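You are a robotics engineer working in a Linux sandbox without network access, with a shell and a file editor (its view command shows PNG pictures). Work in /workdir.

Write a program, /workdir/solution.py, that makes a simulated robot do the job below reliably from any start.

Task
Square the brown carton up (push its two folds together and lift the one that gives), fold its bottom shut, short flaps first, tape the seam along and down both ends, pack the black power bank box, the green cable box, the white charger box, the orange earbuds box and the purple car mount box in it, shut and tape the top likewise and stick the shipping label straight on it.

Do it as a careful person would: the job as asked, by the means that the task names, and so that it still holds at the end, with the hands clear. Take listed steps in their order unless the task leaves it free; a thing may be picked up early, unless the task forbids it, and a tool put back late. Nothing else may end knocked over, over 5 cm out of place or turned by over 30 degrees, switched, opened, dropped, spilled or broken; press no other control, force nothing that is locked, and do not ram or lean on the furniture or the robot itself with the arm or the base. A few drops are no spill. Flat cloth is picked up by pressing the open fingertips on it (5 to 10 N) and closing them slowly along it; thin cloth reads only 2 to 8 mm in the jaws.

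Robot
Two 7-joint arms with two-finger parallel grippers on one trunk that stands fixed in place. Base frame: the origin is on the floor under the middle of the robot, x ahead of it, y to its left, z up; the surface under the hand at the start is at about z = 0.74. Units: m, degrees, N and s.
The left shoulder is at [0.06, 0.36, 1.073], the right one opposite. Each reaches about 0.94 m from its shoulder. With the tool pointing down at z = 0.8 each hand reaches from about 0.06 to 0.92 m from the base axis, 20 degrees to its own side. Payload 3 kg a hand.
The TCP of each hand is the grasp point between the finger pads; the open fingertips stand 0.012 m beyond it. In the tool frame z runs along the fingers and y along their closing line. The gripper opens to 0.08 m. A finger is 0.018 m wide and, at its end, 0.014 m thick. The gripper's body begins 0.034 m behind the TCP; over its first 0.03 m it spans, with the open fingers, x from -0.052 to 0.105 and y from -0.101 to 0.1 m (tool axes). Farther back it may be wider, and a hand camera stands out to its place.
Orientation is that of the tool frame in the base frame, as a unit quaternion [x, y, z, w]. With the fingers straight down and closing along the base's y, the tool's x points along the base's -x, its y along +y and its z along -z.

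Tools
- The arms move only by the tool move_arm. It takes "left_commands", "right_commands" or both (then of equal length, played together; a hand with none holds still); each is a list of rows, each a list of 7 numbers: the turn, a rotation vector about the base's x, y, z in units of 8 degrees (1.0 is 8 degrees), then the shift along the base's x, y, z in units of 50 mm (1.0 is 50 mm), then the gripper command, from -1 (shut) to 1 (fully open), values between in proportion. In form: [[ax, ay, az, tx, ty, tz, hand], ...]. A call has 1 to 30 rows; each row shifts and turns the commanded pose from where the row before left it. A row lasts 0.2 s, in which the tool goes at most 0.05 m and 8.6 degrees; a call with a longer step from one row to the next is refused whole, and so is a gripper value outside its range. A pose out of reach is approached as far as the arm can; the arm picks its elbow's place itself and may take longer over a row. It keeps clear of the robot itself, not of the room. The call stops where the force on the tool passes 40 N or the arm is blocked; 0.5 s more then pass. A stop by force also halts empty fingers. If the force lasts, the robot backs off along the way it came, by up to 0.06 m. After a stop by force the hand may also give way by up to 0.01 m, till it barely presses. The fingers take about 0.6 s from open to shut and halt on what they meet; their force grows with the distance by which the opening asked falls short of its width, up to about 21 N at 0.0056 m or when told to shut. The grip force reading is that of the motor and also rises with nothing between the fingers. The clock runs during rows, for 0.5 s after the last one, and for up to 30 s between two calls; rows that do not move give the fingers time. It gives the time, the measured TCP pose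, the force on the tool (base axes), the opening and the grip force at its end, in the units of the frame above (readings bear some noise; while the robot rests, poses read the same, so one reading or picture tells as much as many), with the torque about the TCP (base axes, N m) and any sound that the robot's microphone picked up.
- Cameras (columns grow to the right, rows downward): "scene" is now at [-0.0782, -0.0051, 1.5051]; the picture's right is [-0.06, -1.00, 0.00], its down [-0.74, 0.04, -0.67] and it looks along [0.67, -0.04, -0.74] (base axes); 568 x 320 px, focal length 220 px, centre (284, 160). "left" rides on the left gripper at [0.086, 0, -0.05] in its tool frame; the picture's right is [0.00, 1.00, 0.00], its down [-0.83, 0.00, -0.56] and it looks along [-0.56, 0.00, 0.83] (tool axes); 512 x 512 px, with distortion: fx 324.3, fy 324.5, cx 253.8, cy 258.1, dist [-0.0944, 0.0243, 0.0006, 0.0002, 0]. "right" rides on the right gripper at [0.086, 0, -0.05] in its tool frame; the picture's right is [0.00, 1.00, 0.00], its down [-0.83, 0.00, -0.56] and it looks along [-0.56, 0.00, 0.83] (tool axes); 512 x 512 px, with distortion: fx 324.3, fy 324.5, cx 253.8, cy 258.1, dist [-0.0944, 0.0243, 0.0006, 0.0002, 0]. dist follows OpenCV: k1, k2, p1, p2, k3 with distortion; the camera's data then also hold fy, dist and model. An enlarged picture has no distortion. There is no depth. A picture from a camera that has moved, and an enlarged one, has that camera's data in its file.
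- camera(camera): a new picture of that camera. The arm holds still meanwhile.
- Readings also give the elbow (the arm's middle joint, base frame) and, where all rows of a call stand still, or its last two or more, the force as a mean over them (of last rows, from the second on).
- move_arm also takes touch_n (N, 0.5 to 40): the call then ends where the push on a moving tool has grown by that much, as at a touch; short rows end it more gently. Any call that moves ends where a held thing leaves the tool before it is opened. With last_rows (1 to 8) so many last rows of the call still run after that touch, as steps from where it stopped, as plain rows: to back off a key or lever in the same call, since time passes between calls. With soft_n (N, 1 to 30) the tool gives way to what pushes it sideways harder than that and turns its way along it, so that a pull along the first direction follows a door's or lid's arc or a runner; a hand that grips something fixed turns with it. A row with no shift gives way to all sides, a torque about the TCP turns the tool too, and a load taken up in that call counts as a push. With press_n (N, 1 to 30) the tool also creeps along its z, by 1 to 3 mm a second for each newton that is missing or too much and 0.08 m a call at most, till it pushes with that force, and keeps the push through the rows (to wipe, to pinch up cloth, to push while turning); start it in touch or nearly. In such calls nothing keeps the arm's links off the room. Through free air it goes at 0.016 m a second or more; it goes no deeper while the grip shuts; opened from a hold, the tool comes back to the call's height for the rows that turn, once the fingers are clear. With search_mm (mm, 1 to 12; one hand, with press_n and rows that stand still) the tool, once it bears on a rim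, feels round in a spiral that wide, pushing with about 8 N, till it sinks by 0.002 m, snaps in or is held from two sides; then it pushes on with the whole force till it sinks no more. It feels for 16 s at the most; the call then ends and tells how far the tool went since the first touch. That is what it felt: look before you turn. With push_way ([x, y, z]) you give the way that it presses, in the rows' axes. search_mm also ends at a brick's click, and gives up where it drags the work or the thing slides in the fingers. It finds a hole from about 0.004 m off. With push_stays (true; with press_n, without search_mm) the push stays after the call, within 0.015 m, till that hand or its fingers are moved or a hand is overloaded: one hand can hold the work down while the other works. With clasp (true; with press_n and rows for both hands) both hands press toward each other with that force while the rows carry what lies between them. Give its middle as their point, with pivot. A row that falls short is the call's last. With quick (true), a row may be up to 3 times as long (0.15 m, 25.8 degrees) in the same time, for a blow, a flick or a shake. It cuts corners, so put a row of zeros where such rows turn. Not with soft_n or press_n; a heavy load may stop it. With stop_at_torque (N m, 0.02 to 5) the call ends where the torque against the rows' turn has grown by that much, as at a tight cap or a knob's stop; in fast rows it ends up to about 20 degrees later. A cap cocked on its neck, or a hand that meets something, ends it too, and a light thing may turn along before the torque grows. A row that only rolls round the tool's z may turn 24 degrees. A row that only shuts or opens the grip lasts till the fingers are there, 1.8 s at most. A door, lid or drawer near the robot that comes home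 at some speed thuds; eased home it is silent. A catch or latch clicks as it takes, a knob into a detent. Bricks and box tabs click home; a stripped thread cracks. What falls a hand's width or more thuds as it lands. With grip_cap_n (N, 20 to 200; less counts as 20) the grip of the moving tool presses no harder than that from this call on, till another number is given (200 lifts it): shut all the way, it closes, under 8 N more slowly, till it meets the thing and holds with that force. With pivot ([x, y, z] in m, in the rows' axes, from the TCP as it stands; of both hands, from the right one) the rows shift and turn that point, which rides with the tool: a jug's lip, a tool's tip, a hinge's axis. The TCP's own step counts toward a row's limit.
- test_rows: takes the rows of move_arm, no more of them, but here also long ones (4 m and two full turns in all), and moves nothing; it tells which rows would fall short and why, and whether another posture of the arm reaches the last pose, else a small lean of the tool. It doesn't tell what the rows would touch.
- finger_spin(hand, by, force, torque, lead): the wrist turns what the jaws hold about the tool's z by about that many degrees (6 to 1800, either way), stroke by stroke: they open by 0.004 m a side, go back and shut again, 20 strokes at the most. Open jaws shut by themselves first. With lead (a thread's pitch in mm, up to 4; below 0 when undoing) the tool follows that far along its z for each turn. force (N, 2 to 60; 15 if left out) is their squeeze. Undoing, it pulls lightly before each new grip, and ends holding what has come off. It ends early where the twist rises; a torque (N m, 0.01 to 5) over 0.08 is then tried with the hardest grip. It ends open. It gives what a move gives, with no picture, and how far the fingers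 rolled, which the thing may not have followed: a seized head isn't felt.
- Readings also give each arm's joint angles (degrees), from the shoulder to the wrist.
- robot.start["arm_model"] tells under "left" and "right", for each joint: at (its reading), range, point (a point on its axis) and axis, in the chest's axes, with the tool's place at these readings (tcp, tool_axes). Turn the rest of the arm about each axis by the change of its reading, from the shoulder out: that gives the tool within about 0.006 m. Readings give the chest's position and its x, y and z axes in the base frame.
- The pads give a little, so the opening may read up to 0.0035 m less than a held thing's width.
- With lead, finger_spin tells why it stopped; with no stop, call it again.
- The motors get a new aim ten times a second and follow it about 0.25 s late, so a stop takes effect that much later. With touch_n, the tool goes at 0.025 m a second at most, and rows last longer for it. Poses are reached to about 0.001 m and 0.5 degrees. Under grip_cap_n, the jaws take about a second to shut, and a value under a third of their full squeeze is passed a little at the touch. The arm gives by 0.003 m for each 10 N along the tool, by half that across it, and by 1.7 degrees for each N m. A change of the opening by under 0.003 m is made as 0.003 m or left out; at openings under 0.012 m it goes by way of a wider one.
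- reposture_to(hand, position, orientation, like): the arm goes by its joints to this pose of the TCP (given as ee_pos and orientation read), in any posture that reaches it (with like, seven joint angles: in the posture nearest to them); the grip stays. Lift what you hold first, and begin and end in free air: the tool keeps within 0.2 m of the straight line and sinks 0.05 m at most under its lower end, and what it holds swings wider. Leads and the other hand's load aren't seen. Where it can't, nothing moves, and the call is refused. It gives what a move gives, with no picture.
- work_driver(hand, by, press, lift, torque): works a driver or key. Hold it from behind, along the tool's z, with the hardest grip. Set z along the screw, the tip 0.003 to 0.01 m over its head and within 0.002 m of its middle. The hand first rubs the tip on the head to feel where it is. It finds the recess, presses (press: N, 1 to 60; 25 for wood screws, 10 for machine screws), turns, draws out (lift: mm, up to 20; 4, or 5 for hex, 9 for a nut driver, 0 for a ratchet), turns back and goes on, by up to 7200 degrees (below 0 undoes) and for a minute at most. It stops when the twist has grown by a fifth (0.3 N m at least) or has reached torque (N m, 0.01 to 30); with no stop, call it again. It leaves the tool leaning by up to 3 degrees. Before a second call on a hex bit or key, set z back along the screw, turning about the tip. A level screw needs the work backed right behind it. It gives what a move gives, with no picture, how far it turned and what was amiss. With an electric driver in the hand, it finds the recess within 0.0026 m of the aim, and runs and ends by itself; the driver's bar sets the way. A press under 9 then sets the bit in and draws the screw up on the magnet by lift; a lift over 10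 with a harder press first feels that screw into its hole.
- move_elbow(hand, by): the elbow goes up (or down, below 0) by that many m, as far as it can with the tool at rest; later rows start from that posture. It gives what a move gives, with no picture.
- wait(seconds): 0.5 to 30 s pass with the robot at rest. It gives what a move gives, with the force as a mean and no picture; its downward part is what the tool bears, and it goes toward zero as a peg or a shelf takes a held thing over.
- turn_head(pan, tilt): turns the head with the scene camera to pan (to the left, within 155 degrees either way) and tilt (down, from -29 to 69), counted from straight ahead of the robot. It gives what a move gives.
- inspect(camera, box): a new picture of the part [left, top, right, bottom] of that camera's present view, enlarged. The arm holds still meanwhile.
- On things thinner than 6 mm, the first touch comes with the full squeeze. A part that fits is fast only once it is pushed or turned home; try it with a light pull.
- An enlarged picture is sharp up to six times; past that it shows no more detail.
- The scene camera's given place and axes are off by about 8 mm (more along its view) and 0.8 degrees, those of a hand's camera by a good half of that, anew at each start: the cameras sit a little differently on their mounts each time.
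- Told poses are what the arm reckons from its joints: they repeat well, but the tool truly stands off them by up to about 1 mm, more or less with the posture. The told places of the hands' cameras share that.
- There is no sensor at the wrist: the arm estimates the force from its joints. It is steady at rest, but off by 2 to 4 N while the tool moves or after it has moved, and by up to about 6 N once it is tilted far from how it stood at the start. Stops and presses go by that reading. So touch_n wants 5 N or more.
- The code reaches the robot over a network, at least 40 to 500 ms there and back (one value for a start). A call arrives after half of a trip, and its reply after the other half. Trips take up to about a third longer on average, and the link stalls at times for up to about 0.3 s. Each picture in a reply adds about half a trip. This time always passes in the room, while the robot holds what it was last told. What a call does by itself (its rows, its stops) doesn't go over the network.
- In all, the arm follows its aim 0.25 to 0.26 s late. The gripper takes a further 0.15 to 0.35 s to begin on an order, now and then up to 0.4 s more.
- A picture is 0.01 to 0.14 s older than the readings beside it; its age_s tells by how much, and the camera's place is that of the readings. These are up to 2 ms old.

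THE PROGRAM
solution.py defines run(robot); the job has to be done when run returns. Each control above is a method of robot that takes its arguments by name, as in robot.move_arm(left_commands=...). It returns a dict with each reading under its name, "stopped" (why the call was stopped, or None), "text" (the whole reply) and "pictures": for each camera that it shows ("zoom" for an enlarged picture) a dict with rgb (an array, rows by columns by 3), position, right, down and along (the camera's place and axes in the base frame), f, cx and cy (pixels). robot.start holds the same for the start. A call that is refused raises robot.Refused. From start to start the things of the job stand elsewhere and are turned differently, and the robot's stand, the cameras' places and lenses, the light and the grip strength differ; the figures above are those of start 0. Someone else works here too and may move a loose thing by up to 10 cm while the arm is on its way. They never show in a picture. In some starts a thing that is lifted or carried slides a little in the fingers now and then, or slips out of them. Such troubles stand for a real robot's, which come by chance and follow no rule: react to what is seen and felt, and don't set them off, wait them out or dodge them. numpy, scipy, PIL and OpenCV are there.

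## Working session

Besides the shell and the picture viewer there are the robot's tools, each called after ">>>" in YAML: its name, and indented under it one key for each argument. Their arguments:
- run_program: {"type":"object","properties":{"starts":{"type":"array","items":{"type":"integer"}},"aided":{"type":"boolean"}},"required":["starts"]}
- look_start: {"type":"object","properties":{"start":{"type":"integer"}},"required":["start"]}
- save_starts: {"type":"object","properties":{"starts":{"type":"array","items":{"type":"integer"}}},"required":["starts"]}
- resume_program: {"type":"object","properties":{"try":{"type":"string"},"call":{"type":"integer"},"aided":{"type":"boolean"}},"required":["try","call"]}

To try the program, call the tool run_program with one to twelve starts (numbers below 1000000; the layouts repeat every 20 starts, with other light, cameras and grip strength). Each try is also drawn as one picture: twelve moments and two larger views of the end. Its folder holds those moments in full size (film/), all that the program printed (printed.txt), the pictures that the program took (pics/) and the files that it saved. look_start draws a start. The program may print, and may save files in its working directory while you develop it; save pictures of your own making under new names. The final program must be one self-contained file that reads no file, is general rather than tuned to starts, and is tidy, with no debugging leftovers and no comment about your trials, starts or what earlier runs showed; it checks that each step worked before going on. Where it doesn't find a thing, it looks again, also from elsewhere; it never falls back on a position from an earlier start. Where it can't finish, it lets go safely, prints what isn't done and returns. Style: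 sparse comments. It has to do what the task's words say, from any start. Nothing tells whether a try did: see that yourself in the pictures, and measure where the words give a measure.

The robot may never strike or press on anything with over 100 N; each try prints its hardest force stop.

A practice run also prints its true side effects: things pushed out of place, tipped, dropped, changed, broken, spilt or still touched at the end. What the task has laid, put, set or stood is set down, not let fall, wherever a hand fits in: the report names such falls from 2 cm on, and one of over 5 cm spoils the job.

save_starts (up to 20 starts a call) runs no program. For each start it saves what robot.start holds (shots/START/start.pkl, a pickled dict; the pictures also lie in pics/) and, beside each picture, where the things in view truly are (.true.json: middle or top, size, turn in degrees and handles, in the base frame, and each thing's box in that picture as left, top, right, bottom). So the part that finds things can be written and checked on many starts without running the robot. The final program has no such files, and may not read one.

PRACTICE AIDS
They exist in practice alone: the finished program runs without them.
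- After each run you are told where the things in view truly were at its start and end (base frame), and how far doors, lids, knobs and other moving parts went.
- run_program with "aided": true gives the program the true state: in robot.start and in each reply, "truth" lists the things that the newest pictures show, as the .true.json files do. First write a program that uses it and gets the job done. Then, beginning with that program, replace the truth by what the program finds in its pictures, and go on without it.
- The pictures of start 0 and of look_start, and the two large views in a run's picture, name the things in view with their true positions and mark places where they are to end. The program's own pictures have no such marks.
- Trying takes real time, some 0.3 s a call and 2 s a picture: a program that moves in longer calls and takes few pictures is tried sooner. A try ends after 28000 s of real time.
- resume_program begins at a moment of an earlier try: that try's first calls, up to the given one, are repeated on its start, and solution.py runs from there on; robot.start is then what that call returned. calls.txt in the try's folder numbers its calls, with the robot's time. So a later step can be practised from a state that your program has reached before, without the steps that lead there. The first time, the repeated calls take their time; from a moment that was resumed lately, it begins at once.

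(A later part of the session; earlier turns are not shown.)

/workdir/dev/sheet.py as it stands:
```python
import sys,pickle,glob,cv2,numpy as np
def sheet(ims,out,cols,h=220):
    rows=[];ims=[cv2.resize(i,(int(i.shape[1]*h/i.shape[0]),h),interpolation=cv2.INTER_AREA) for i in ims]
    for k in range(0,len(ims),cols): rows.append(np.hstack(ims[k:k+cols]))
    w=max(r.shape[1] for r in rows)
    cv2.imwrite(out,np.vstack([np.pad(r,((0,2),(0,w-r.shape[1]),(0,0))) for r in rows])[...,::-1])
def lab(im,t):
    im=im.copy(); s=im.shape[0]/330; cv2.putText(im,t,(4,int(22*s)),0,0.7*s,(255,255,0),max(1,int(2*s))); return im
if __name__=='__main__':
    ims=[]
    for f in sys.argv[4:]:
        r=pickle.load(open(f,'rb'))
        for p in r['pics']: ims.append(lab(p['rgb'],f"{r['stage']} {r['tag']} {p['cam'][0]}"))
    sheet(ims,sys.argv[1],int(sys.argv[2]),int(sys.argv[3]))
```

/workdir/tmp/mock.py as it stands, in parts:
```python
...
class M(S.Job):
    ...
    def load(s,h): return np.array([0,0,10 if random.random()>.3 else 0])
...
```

```bash
cd /workdir; for i in 168 169 172 173; do echo == $i; awk '/DRILL slip right/{n++} n>=1' runs/096_start$i/log.txt | grep -v "   gun \|park" | head -26 | cut -c1-200; done
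```

```text
== 168
   !! DRILL slip right [ 0.753 -0.205  0.978] 0.0
#197 t375 carry:1201 | r [0.753,-0.205,0.978] e[-10,-9,-2] 5d F[1.5,0.9,5.0] g0.0 N32.7 q[-34,46,38,103,97,67,72] 
   !! take_gun Stuck('drill') 
===== start_over  #197 03:31:53
#198 t377 feel:278 | r [0.74,-0.232,0.973] e[0,0,0] 0d F[0.5,-0.6,4.0] g0.0 
#200 repose right [-12, -36, 8, 144, 5, 72, -8] [-12, -36, 8, 144, 5, 72, -8] None
   carton [0.5,-0.007] -9.5 flaps [89,87,88,90] looks 3 err [-2,0] 0.5 true [90,90,90,90] 
===== take_gun  #204 03:32:20
#206 t392 seize:991 | r [0.562,-0.359,0.848] e[0,0,0] 0d F[-0.8,0.3,-1.6] g54.5 q[-11,18,13,131,-23,42,12] 
   saw tape [0.672,-0.187] 156 s0.64 !! moved 0.174 158
#210 t400 seize:991 | r [0.733,-0.215,0.898] e[-1,-1,0] 0d F[-0.5,0.7,1.9] g54.5 q[-2,36,16,95,-12,49,44] 
   saw tape [0.662,-0.183] 158 s0.65 err [-10,3] 0.5 t90 !! moved 0.011 10
#214 t407 seize:994 | r [0.726,-0.21,0.862] e[0,0,0] 0d F[1.4,-1.8,0.0] g54.5 
#215 t409 feel:278 | r [0.727,-0.21,0.812] e[1,0,1] 0d F[0.9,1.6,-2.2] g54.5 
   still tape [0.662,-0.183] 158 s0.65 err [-10,3] 0.5 t90 
#218 t412 seize:998 | r [0.727,-0.21,0.812] e[0,0,1] 0d F[1.3,1.5,-2.1] g33.8 N42.4 
#219 t413 seize:1002 | r [0.727,-0.21,0.812] e[0,0,1] 0d F[1.0,1.6,-2.1] g55.0 
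#220 t415 seize:1003 | r [0.726,-0.21,0.89] e[0,0,0] 0d F[0.7,-0.6,-1.1] g55.0 
   !! take_gun Stuck('the hand does not get round the tape gun') 
===== start_over  #220 03:33:25
#221 t416 feel:278 | r [0.73,-0.212,0.92] e[0,0,0] 0d F[-0.3,0.3,-1.6] g55.0 
   carton [0.5,-0.008] -9.4 flaps [93,87,85,91] looks 3 err [-3,1] 0.6 true [90,90,90,90] 
===== take_gun  #226 03:33:40
#228 t428 seize:991 | r [0.726,-0.21,0.89] e[-1,0,0] 0d F[-2.0,-0.1,-0.8] g55.0 q[-2,40,17,88,-7,60,38] 
   saw tape [0.662,-0.183] 157 s0.63 err [-10,4] 0.3 t90 
#232 t434 seize:994 | r [0.727,-0.21,0.862] e[0,0,0] 0d F[-0.6,-0.6,1.7] g55.0 
== 169
   !! DRILL slip right [ 0.717 -0.139  0.976] 0.0
#201 t387 carry:1201 | r [0.717,-0.139,0.976] e[-49,-15,-5] 22d F[-0.4,0.7,2.3] g0.0 N29.6 q[-39,45,52,113,107,50,47] 
   !! take_gun Stuck('drill') 
===== start_over  #201 03:32:00
#202 t389 feel:278 | r [0.702,-0.165,0.975] e[0,0,1] 0d F[0.6,1.2,3.0] g0.0 
#204 repose right [-12, -36, 8, 144, 5, 72, -8] [-13, -36, 8, 144, 5, 72, -7] None
   carton [0.503,0.066] -9.0 flaps [94,92,88,90] looks 3 err [-3,1] 1.0 true [90,90,90,90] 
===== take_gun  #208 03:32:28
#210 t406 seize:991 | r [0.539,-0.216,0.848] e[0,0,0] 1d F[-0.2,0.5,0.7] g54.8 q[-5,21,23,128,-20,48,34] 
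   saw tape [0.614,-0.062] 175 s0.74 !! moved 0.145 162
#215 t417 seize:991 | r [0.682,-0.069,0.858] e[-1,-1,0] 0d F[-0.3,-0.1,-0.7] g54.8 q[-7,61,47,70,-29,80,-138] 
   saw tape [0.616,-0.062] 175 s0.69 err [0,1] -0.3 t90 
#219 t423 seize:994 | r [0.686,-0.069,0.836] e[0,0,1] 0d F[-0.1,0.1,0.7] g54.8 
#220 t426 feel:278 | r [0.686,-0.069,0.786] e[0,0,1] 0d F[0.7,0.1,1.3] g54.8 
   still tape [0.616,-0.062] 175 s0.69 err [0,1] -0.3 t90 
#223 t428 seize:998 | r [0.686,-0.069,0.786] e[0,0,1] 0d F[1.3,0.1,1.1] g33.9 N38.0 
#224 t430 seize:1002 | r [0.686,-0.069,0.786] e[0,0,1] 0d F[0.7,0.2,1.2] g54.9 
#225 t431 seize:1003 | r [0.686,-0.069,0.864] e[0,-1,0] 0d F[1.2,-0.1,0.9] g54.9 
   !! take_gun Stuck('the hand does not get round the tape gun') 
===== start_over  #225 03:33:43
#226 t433 feel:278 | r [0.696,-0.07,0.892] e[0,0,0] 0d F[1.3,0.2,0.7] g54.9 
#229 repose right [-12, -36, 8, 144, 5, 72, -8] [-12, -36, 8, 144, 5, 72, -8] None
   carton [0.503,0.066] -9.0 flaps [94,94,84,88] looks 3 err [-2,1] 1.0 true [90,90,90,90] 
===== take_gun  #233 03:34:13
#235 t453 seize:991 | r [0.687,-0.067,0.864] e[1,1,1] 1d F[0.5,1.5,0.4] g54.9 q[9,51,20,72,-7,75,-148] 
   saw tape [0.612,-0.062] 175 s0.68 err [-4,1] -0.5 t90 
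== 172
   !! DRILL slip right [ 0.687 -0.194  0.976] 0.0
#220 t478 carry:1201 | r [0.687,-0.194,0.976] e[-23,-8,-2] 10d F[0.2,-0.2,5.2] g0.0 N33.5 q[-33,34,35,118,103,69,63] 
   !! take_gun Stuck('drill') 
===== start_over  #220 03:34:05
#221 t480 feel:278 | r [0.674,-0.221,0.973] e[-1,1,0] 0d F[1.0,1.2,5.3] g0.0 
#223 repose right [-12, -36, 8, 144, 5, 72, -8] [-12, -36, 8, 144, 5, 72, -8] None
   carton [0.45,0.002] -9.2 flaps [89,87,74,90] looks 3 err [-3,2] 0.8 true [90,90,90,90] 
===== take_gun  #227 03:34:35
#229 t498 seize:991 | r [0.499,-0.294,0.848] e[0,1,0] 0d F[-0.5,-1.1,0.5] g55.0 q[-10,12,20,141,-23,39,17] 
   saw tape [0.578,-0.16] 163 s0.69 err [18,-4] 0.9 t90 !! moved 0.127 164
#233 t510 seize:991 | r [0.64,-0.18,0.905] e[-1,0,0] 0d F[0.4,0.8,-1.1] g55.0 q[-13,24,31,119,-24,37,-129] 
   saw tape [0.632,-0.121] -159 s0.67 err [-1,-1] 0.2 t90 !! moved 0.067 39
#237 t523 seize:991 | r [0.696,-0.096,0.898] e[0,0,0] 0d F[-0.7,-1.5,2.1] g55.0 q[14,36,10,93,-8,52,6] 
   saw tape [0.633,-0.121] -159 s0.64 err [0,-1] 0.0 t90 
#241 t530 seize:994 | r [0.696,-0.096,0.868] e[0,0,0] 0d F[1.0,0.8,-0.8] g55.0 
#242 t533 feel:278 | r [0.696,-0.097,0.818] e[0,0,0] 0d F[1.4,1.0,-1.7] g55.0 
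   still tape [0.633,-0.121] -159 s0.64 err [0,-1] 0.0 t90 
#245 t536 seize:998 | r [0.696,-0.097,0.818] e[0,0,1] 0d F[1.0,1.8,-0.5] g33.8 N43.0 
#246 t538 seize:1002 | r [0.696,-0.097,0.818] e[0,0,1] 0d F[0.3,1.8,-0.6] g54.8 
#247 t540 seize:1003 | r [0.696,-0.097,0.896] e[0,0,0] 0d F[1.2,0.6,-1.9] g54.8 
   !! take_gun Stuck('the hand does not get round the tape gun') 
===== start_over  #247 03:36:29
#248 t542 feel:278 | r [0.697,-0.096,0.926] e[0,0,1] 0d F[0.2,2.2,-2.5] g54.8 
   carton [0.45,0.002] -9.1 flaps [90,87,55,90] looks 3 err [-2,2] 0.9 true [90,90,90,90] 
===== take_gun  #253 03:36:49
#255 t556 seize:991 | r [0.696,-0.097,0.895] e[0,0,0] 0d F[3.8,-2.3,-0.8] g54.8 q[14,37,10,93,-6,52,5] 
== 173
   !! DRILL slip right [ 0.556 -0.303  0.95 ] 0.0329
#193 t378 carry:1201 | r [0.556,-0.303,0.95] e[-13,-6,-15] 18d F[5.8,-2.2,-3.8] g32.9 N21.3 q[-26,1,21,145,96,49,21] 
   !! take_gun Stuck('drill') 
===== start_over  #193 03:29:48
#194 t380 feel:278 | r [0.541,-0.324,0.967] e[0,1,1] 0d F[6.6,1.0,-0.2] g32.5 
   extra {'stopped': 'stopped in row 3 (right hand): the held thing left the tool; the commanded pose is now the measured one'}
#196 t383 feel:278 | r [0.538,-0.325,1.079] e[0,0,-1] 0d F[2.7,-1.1,-2.9] g0.0 
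#197 repose right [-12, -36, 8, 144, 5, 72, -8] [-12, -36, 8, 144, 5, 72, -8] None
   carton [0.403,-0.021] -9.8 flaps [95,87,89,80] looks 3 err [-2,0] -0.8 true [90,90,90,90] 
===== step_back  #201 03:30:12
#202 t391 feel:278 | l [0.335,-0.011,0.965] e[0,-1,4] 0d F[3.1,0.0,-1.0] g60.0 
#203 t393 feel:278 | r [0.42,-0.38,1.161] e[0,0,1] 0d F[-0.5,0.0,-0.2] g0.0 
   carton [0.403,-0.02] -9.7 flaps [53,39,87,76] looks 3 err [-2,0] -0.7 true [90,90,90,90] 
===== fold_longs  #207 03:30:26
#208 t403 fold_longs:1152 | l [0.432,0.148,1.05] e[0,1,1] 0d F[0.1,3.0,2.2] g80.0 q[30,-19,0,142,0,57,-70] | r [0.463,-0.173,1.035] e[0,-1,0] 0d F[0.7,-1.2,-1.3] g0.0 q[27,-21,-9,151,44,41,-95] 
#209 t404 fold_longs:1160 | r [0.48,-0.073,1.014] e[-1,1,0] 0d F[0.7,0.7,0.1] g0.0 q[34,-8,-3,143,53,32,-92] 
#210 t408 fold_longs:1161 | r [0.485,-0.054,0.933] e[1,0,5] 0d F[0.4,1.2,10.2] g0.0 
#211 t413 fold_longs:1162 | l [0.355,0.11,1.007] e[0,1,-1] 0d F[-1.7,-3.4,-1.2] g0.0 q[21,-25,20,153,10,51,22] 
#212 t414 fold_longs:1163 | l [0.337,0.01,1.009] e[0,0,1] 0d F[1.2,2.1,-0.5] g0.0 q[23,-14,29,142,9,51,35] 
   carton [0.403,-0.021] -9.8 flaps [50,87,82,90] looks 3 err [-2,-2] -0.8 true [90,90,90,90] 
#216 t420 fold_longs:1166 | l [0.334,-0.009,0.931] e[0,0,0] 0d F[0.3,-0.7,3.5] g0.0 
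#217 t422 fold_longs:1167 | l [0.334,-0.009,0.931] e[0,0,0] 0d F[1.2,-2.8,4.2] g19.7 
#218 t423 bear:283 | l [0.334,-0.01,0.931] e[0,0,1] 0d F[0.4,-1.2,6.7] g19.9 
#219 t424 bear:289 | l [0.334,-0.01,0.931] e[0,-1,2] 0d F[-0.3,-0.8,9.3] g19.9 
#220 t427 fold_longs:1170 | r [0.458,-0.203,1.018] e[0,0,0] 0d F[-0.2,0.2,-0.2] g0.0 q[22,-20,-13,154,65,48,-119] 
   carton [0.404,-0.018] -9.8 flaps [84,79,85,86] looks 3 err [-2,-1] -0.8 true [90,90,90,90] 
```

```bash
cd /workdir; ls runs/096_start166/pics | sed -n 60,140p | tr '\n' ' '; echo; ls runs/096_start169/pics | sed -n 50,100p | tr '\n' ' '; cat tmp/ps.py
```

```text
075_zoom.png 088_left.json 088_left.png 089_right.json 089_right.png 090_zoom.json 090_zoom.png 1001_right.json 1001_right.png 1003_right.json 1003_right.png 1004_zoom.json 1004_zoom.png 1005_zoom.json 1005_zoom.png 1008_right.json 1008_right.png 1009_zoom.json 1009_zoom.png 1011_right.json 1011_right.png 1013_right.json 1013_right.png 1015_right.json 1015_right.png 1018_right.json 1018_right.png 1019_zoom.json 1019_zoom.png 101_left.json 101_left.png 1020_zoom.json 1020_zoom.png 1023_right.json 1023_right.png 1024_zoom.json 1024_zoom.png 1026_right.json 1026_right.png 1028_right.json 1028_right.png 102_right.json 102_right.png 1030_right.json 1030_right.png 1032_right.json 1032_right.png 1033_zoom.json 1033_zoom.png 1034_zoom.json 1034_zoom.png 1037_right.json 1037_right.png 1038_zoom.json 1038_zoom.png 103_zoom.json 103_zoom.png 1040_right.json 1040_right.png 1042_right.json 1042_right.png 1044_right.json 1044_right.png 1046_right.json 1046_right.png 1047_zoom.json 1047_zoom.png 1048_zoom.json 1048_zoom.png 1051_right.json 1051_right.png 1052_zoom.json 1052_zoom.png 1054_right.json 1054_right.png 1056_right.json 1056_right.png 1058_right.json 1058_right.png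 1060_right.json 1060_right.png 
058_left.png 059_right.json 059_right.png 060_zoom.json 060_zoom.png 070_left.json 070_left.png 071_right.json 071_right.png 072_zoom.json 072_zoom.png 085_left.json 085_left.png 086_right.json 086_right.png 087_zoom.json 087_zoom.png 098_left.json 098_left.png 099_right.json 099_right.png 100_zoom.json 100_zoom.png 106_left.json 106_left.png 107_right.json 107_right.png 108_zoom.json 108_zoom.png 113_right.json 113_right.png 114_zoom.json 114_zoom.png 118_right.json 118_right.png 119_zoom.json 119_zoom.png 124_right.json 124_right.png 125_zoom.json 125_zoom.png 127_right.json 127_right.png 128_zoom.json 128_zoom.png 137_right.json 137_right.png 138_zoom.json 138_zoom.png 156_left.json 156_left.png import sys,glob,os; sys.path.insert(0,'/workdir/dev')
from sheet import sheet,lab
import numpy as np
from PIL import Image
ims=[]
for a in sys.argv[4:]:
    run,lo,hi,*c=a.split(':'); c=c[0] if c else 'lrzs'
    for f in sorted(glob.glob(f'/workdir/runs/{run}/pics/*.png'),key=lambda f:int(os.path.basename(f).split('_')[0])):
        n,k=os.path.basename(f)[:-4].split('_')
        if int(lo)<=int(n)<=int(hi) and k[0] in c: ims.append(lab(np.array(Image.open(f).convert('RGB')),f'{run[-3:]} {n}'))
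print(len(ims)); sheet(ims,sys.argv[1],int(sys.argv[2]),int(sys.argv[3]))
```

```bash
cd /workdir/tmp; python3 ps.py g1.png 4 380 096_start166:279:286:rz 096_start169:211:218:rz 096_start172:230:240:z
```

```text
5
```

View /workdir/tmp/g1.png

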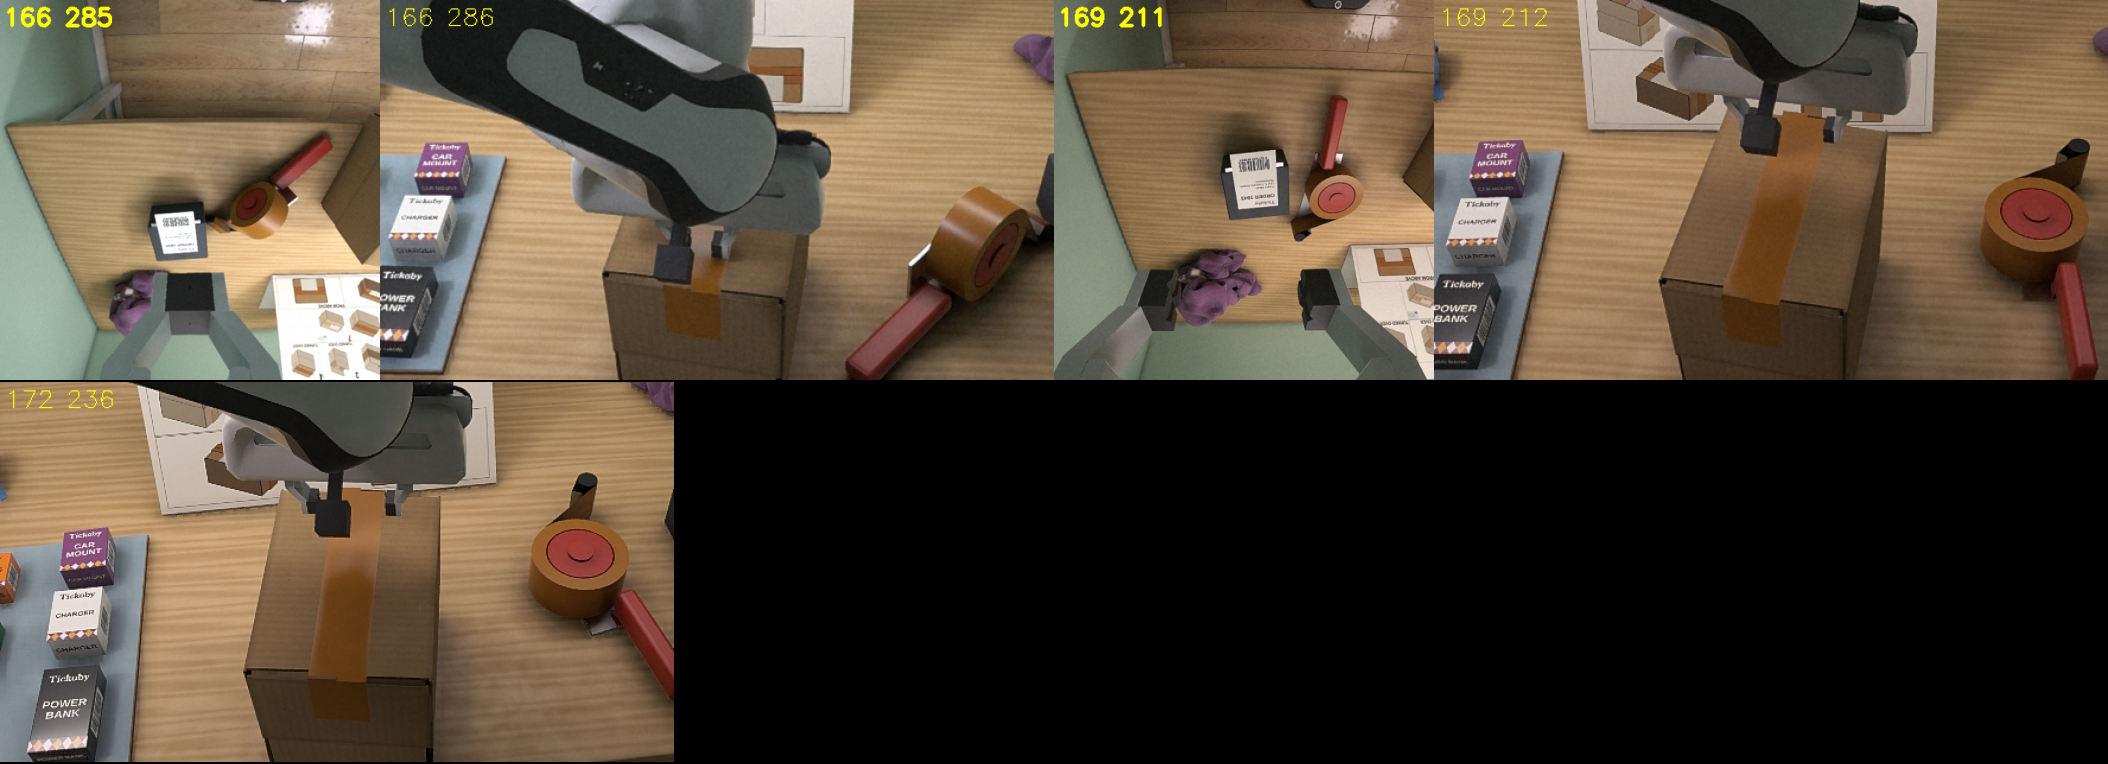

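```bash
cd /workdir; cat dev/data.py | head -60; cat tmp/d94.py
```

```text
import sys,pickle,glob,os,time; sys.path.insert(0,'/workdir/dev')
from p2_vision import *
from sheet import sheet,lab
np.set_printoptions(precision=4,suppress=True,linewidth=200)
RUNS=sorted(d for d in glob.glob('/workdir/runs/0[89]*_start*')+glob.glob('/workdir/runs/1*_start*') if len(glob.glob(d+'/rec_*survey.pkl'))>=8)
def recs(run,tag): return [dict(pickle.load(open(f,'rb')),file=f) for f in sorted(glob.glob(f'{run}/rec_*_{tag}.pkl'))]
def fix_of(run):
    f=run+'/fix.pkl'
    if not os.path.exists(f): pickle.dump(calibrate([View(p['cam'],p) for r in recs(run,'survey') for p in r['pics']]),open(f,'wb'))
    return pickle.load(open(f,'rb'))
_s0=pickle.load(open('/workdir/shots/0/start.pkl','rb'))
ARMS={h:Arm(_s0['arm_model'][h],pose(_s0['chest position'],np.array(_s0['chest axes']).T)) for h in HANDS}
def views_of(r,fix):
    scr=[s for h in HANDS for s in arm_model(ARMS[h],r['joints'][h],r['tcp'][h],r['gap'][h])]
    return [View(p['cam'],p,fix[p['cam']],scr) for p in r['pics']]
def draw(v,solids,col=(0,255,0),im=None,up=2,screens=()):
    im=cv2.resize(v.rgb,None,fx=up,fy=up,interpolation=cv2.INTER_CUBIC) if im is None else im
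    e=pieces_of(solids); ok=~hidden(v.origin,e.mean(1),solids+v.screens+list(screens)); px=v.pixels(e[ok])
    for a,b in px[v.shows(px,-50).all(1)]:
        a,b=a+.15*(b-a),b+.15*(a-b)
        cv2.line(im,tuple((((a+.5)*up-.5)*16).astype(int)),tuple((((b+.5)*up-.5)*16).astype(int)),col,1,cv2.LINE_AA,4)
    return im
def err(A,B):
    D=inv(B)@A; return np.r_[D[:2,3]*1000,yaw_of(D)].round(1)
def show(log): return np.clip(np.exp(np.nan_to_num(log))-12,0,255).astype(np.uint8)
def survey_of(run):
    fix=fix_of(run); R=recs(run,'survey'); t={}
    for r in R: t.update(r['truth'])
    return [v for r in R for v in views_of(r,fix)],t
def tag(run): return run[-11:].split('/')[-1].replace('_start','.')
def true_carton(r):
    seen,old=r['truth'],r['guess']; z=old[2,3]; flaps=[np.nan]*4; K=None; shear=np.nan
    if 'brown carton inside' in seen:
        t=seen['brown carton inside']; K=flat(*t['top'][:2],z,(t['yaw']+90)%180-90)
    elif 'brown carton' in seen:
        t=seen['brown carton']; F=flat(*t['centre'][:2],z,(t['yaw']+90)%180-90); K=F@pose([0,-0.076*np.sign((inv(old)@F)[1,3]),0])
    if K is None: return None,flaps
    for n,f in seen.items():
        if n.endswith('flap'):
            c=at(inv(K),f.get('centre',f.get('top')))
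            if ('bottom' in n)==(z>0.88): flaps[(0 if c[1]>0 else 1) if 'back' in n or 'front' in n else (2 if c[0]<0 else 3)]=f['now']
    return K,flaps
import sys; sys.path.insert(0,'/workdir/dev')
from data import *
def at_call(run,lo,hi,tag='*'):
    out=[]
    for f in sorted(glob.glob(f'/workdir/runs/{run}/rec_*_{tag}.pkl'),key=lambda f:int(f.split('rec_')[1].split('_')[0])):
        n=int(f.split('rec_')[1].split('_')[0])
        if lo<=n<=hi: out.append(dict(pickle.load(open(f,'rb')),n=n))
    return out
def pics(run,lo,hi,cams='lrs'):
    return [lab(p['rgb'],f"{run[-3:]} {r['n']} {p['cam'][0]}") for r in at_call(run,lo,hi) for p in r['pics'] if p['cam'][0] in cams]
if __name__=='__main__':
    ims=[]
    for a in sys.argv[4:]:
        s,lo,hi,*c=a.split(':'); ims+=pics(s if '_' in s else '094_start'+s,int(lo),int(hi),*c)
    print(len(ims)); sheet(ims,sys.argv[1],int(sys.argv[2]),int(sys.argv[3]))
```

```bash
cd /workdir/tmp; python3 d94.py g1.png 4 400 096_start169:211:218:rs 096_start172:230:239:rs
```

```text
11
```

View /workdir/tmp/g1.png

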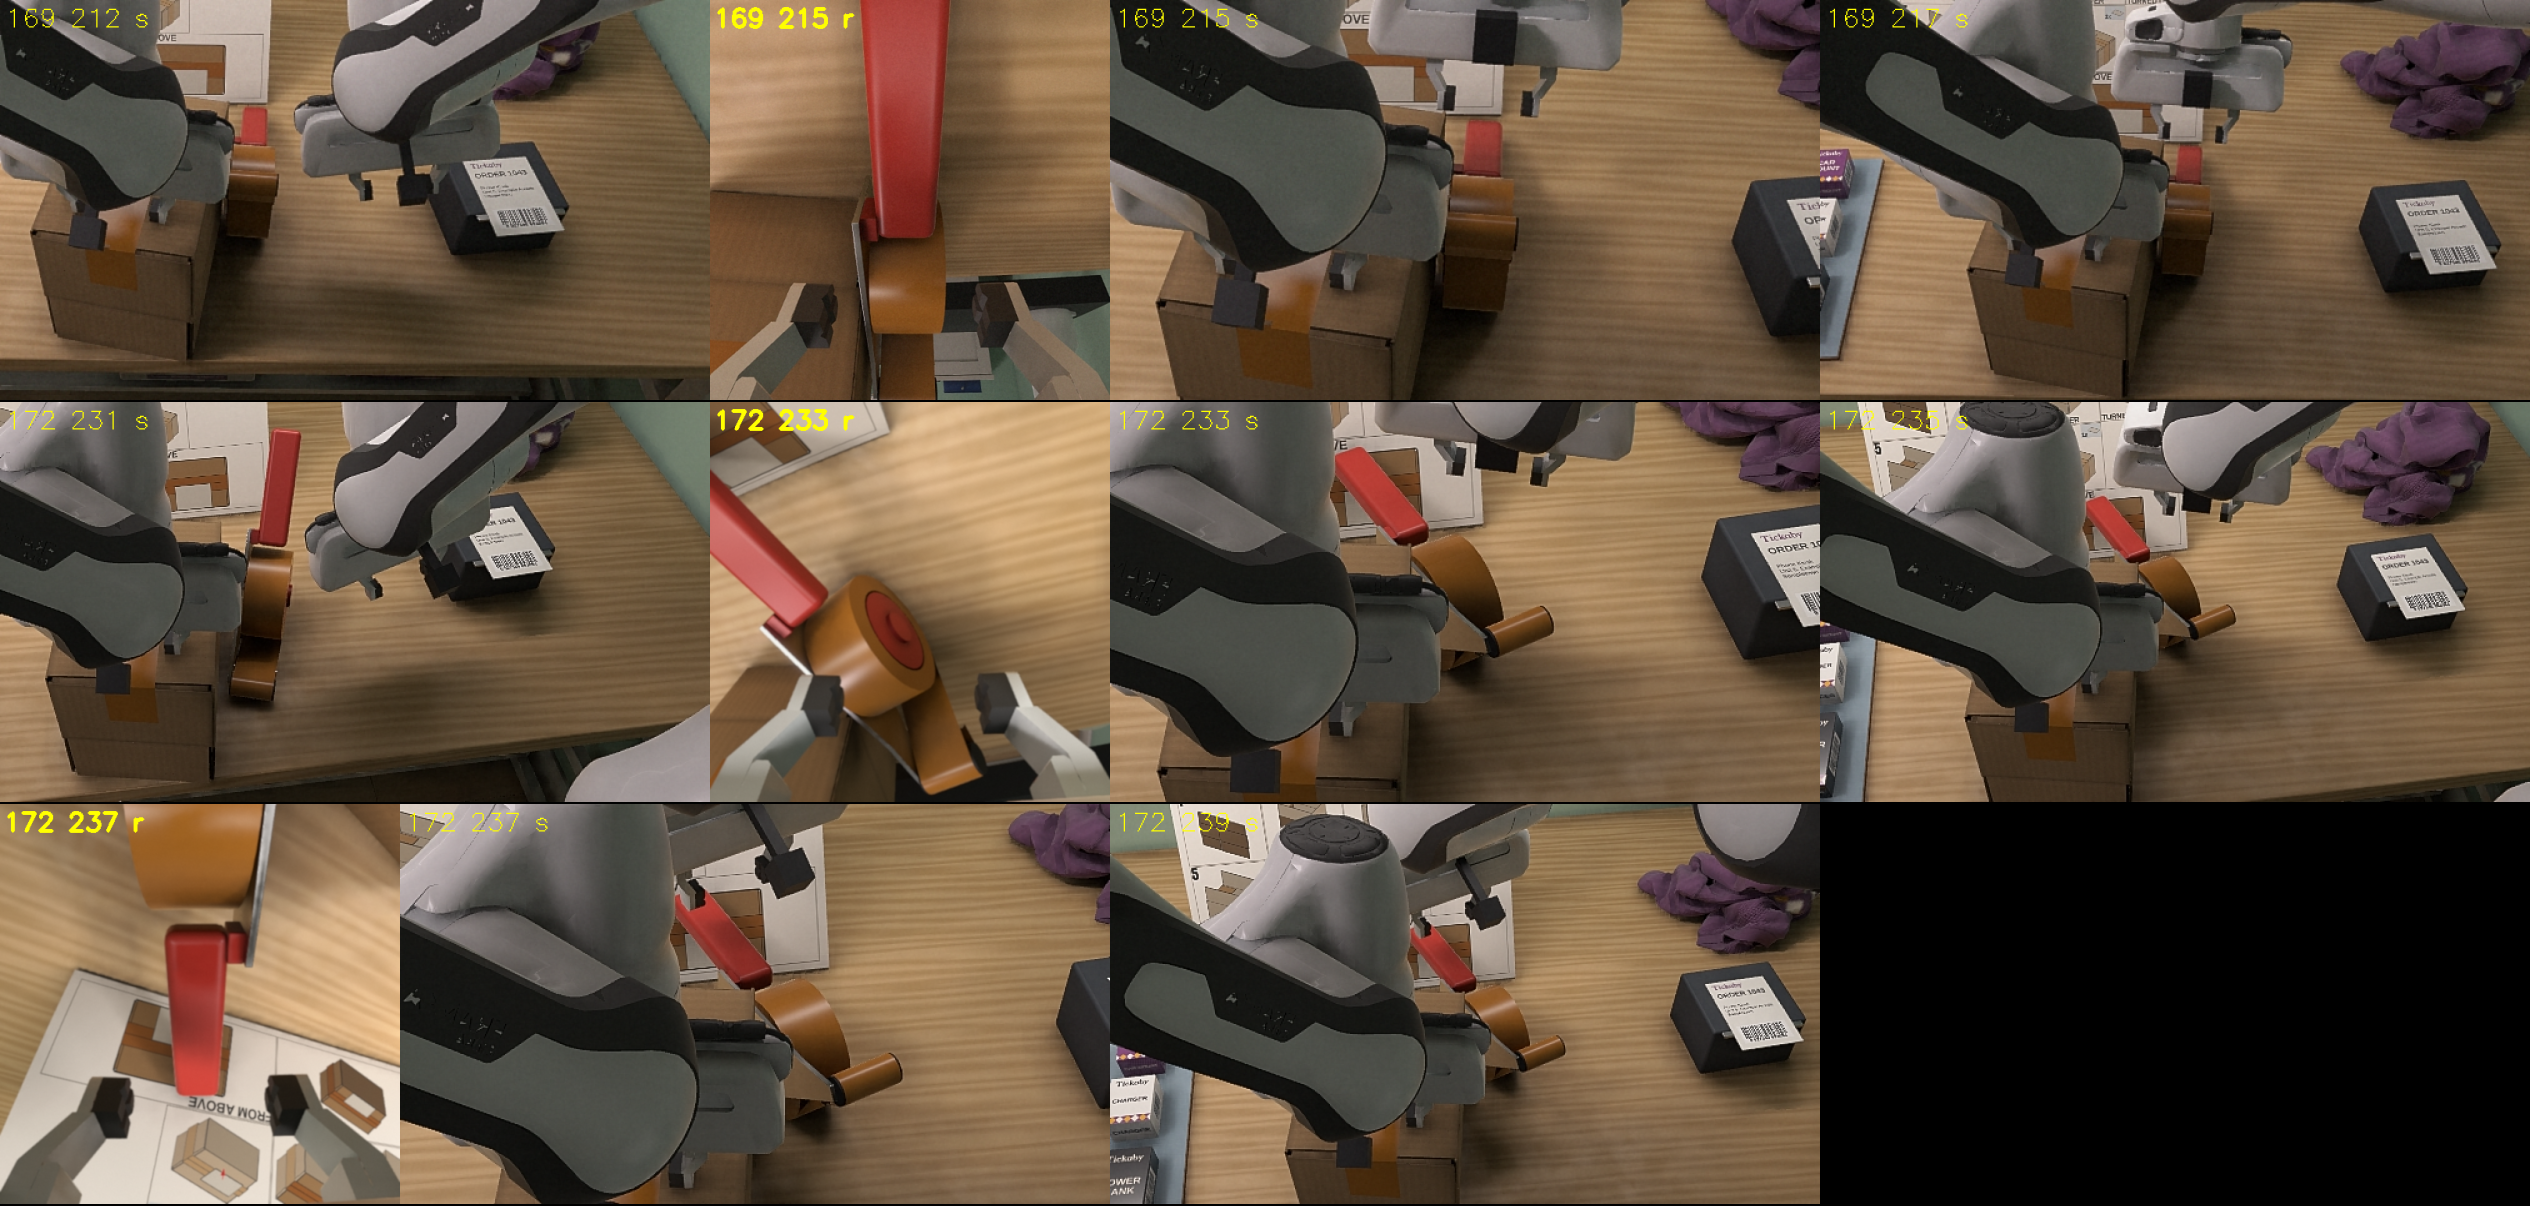

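```bash
cd /workdir; grep -n "===== regrip" -B3 -A40 runs/096_start174/log.txt | cut -c1-170 | grep -v "seize\|take:\|fetch" | head -64; python3 -c "
import pickle,numpy as np
s=pickle.load(open('shots/0/start.pkl','rb')); print(s['arm_model']['right']['range'])"
```

```text
389-#404 t762 after_mishap:1603 | l [0.492,0.084,0.978] e[0,0,0] 0d F[0.6,-1.1,0.6] g50.4 q[4,10,38,122,-32,68,-43] 
390-   carton [0.488,0.066] -11.3 flaps [-36,-33,-2,0] looks 2 err [2,0] -0.3 true [-34,-34,-1,0] 
391-   inside green  ([0.005, 0.019, 0.008], 180, 0)
392:===== regrip green cable box #406 03:43:39
393-#407 t766 regrip:1572 | l [0.491,0.084,0.809] e[0,0,0] 0d F[0.5,0.1,0.0] g80.1 q[10,31,29,122,-48,56,-27] 
394-   extra {'stopped': "stopped in row 3 (left hand): the force on the tool changed by as much as was asked; the commanded pose now lies on the row's line, as far along
395-#408 t768 feel:278 | l [0.492,0.084,0.79] e[1,0,21] 0d F[0.8,-0.7,0.2] g80.1 q[11,33,28,121,-50,55,-25] 
396-#409 t769 regrip:1577 | l [0.49,0.084,0.809] e[-1,0,0] 1d F[-0.2,-0.1,-0.4] g80.1 
397-#410 t771 push_aside:1562 | l [0.49,0.084,0.809] e[-1,0,0] 0d F[0.1,-0.8,0.5] g0.0 
398-#411 t773 push_aside:1563 | l [0.494,0.081,0.782] e[3,-3,7] 1d F[5.4,-1.6,16.3] g0.0 
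399-#412 t775 push_aside:1565 | l [0.494,0.081,0.783] e[3,-3,8] 1d F[0.4,-2.4,-0.1] g22.1 
400-#413 t777 push_aside:1565 | l [0.494,0.081,0.783] e[3,-3,8] 1d F[-0.1,-0.6,-0.3] g43.9 
401-#414 t778 push_aside:1565 | l [0.493,0.08,0.784] e[2,-4,9] 1d F[-0.8,-0.8,5.4] g66.0 
402-#415 t780 push_aside:1566 | l [0.49,0.084,0.978] e[-1,0,0] 0d F[-1.8,1.2,-1.2] g50.2 q[6,9,36,122,-31,68,-43] 
403-#416 t781 after_mishap:1608 | l [0.49,0.084,0.978] e[0,0,0] 0d F[0.1,0.1,-0.1] g50.2 q[6,9,36,122,-31,68,-43] 
404-===== pack white charger box #416 03:44:03
407-   saw white [0.596,0.395] -2 s1.51 err [0,1] 0.3 t0 
409-#422 t793 feel:278 | l [0.596,0.395,0.779] e[0,0,0] 0d F[1.1,1.3,-1.9] g80.1 
410-   still white [0.596,0.395] -2 s1.51 err [0,1] 0.3 t0 
414-#428 t805 stow:1538 | l [0.49,0.084,0.978] e[-1,0,0] 0d F[1.4,-1.9,1.1] g50.7 q[7,9,34,122,-31,68,-44] 
415-   carton [0.486,0.065] -11.5 flaps [-35,-34,-3,0] looks 2 err [2,0] -0.5 true [-34,-34,-1,0] 
416-#431 t808 stow:1546 | l [0.492,0.084,0.821] e[0,0,0] 0d F[-0.2,0.4,1.9] g50.7 
417-#432 t810 stow:1547 | l [0.492,0.084,0.798] e[1,0,2] 0d F[-2.6,1.5,5.8] g50.7 
418-   extra {'stopped': "stopped in row 1 (left hand): the force on the tool changed by as much as was asked; the commanded pose now lies on the row's line, as far along
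419-#433 t811 feel:278 | l [0.492,0.084,0.799] e[1,0,23] 0d F[-0.2,0.0,1.0] g50.7 q[11,32,28,122,-49,55,-26] 
420-#434 t819 feel:278 | l [0.491,0.084,0.984] e[-1,1,-1] 0d F[0.0,1.9,-0.9] g50.7 
421-#435 t821 after_mishap:1599 | l [0.529,0.281,0.997] e[-1,1,-1] 0d F[-1.1,0.1,-1.8] g50.7 q[-6,-5,23,137,-31,55,-64] 
422-   carton [0.486,0.065] -11.2 flaps [-35,-34,-1,-2] looks 3 err [2,1] -0.2 true [-34,-34,-1,0] 
423-#439 t825 stow:1538 | l [0.49,0.083,0.978] e[0,0,0] 0d F[0.3,1.6,0.5] g50.7 q[7,9,34,122,-31,68,-44] 
424-   carton [0.486,0.065] -11.4 flaps [-36,-34,-1,0] looks 2 err [2,0] -0.4 true [-34,-34,-1,0] 
425-#442 t828 stow:1546 | l [0.49,0.083,0.822] e[0,0,1] 0d F[0.3,-1.4,1.5] g50.7 
426-#443 t830 stow:1547 | l [0.49,0.083,0.799] e[1,0,3] 0d F[0.0,-0.5,6.4] g50.7 
427-   extra {'stopped': "stopped in row 1 (left hand): the force on the tool changed by as much as was asked; the commanded pose now lies on the row's line, as far along
428-#444 t831 feel:278 | l [0.49,0.083,0.799] e[1,0,23] 0d F[1.2,-1.3,2.4] g50.7 q[11,32,28,122,-49,55,-26] 
429-#445 t839 feel:278 | l [0.49,0.083,0.984] e[0,0,-1] 0d F[-0.8,-2.0,1.3] g50.7 
430-#446 t842 after_mishap:1599 | l [0.528,0.28,0.997] e[-1,0,-1] 0d F[0.1,-1.4,1.6] g50.7 q[-6,-5,23,136,-31,56,-64] 
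431-   carton [0.487,0.065] -11.3 flaps [-35,-34,-1,-2] looks 3 err [2,1] -0.3 true [-34,-34,-1,0] 
432-#450 t845 stow:1538 | l [0.49,0.083,0.978] e[0,0,1] 0d F[-1.0,-0.6,-0.7] g50.7 q[8,9,34,122,-31,68,-44] 
[[-164.0, 164.0], [-99.0, 99.0], [-164.0, 164.0], [6.0, 174.0], [-164.0, 164.0], [-33.0, 179.0], [-209.0, 119.0]]
```

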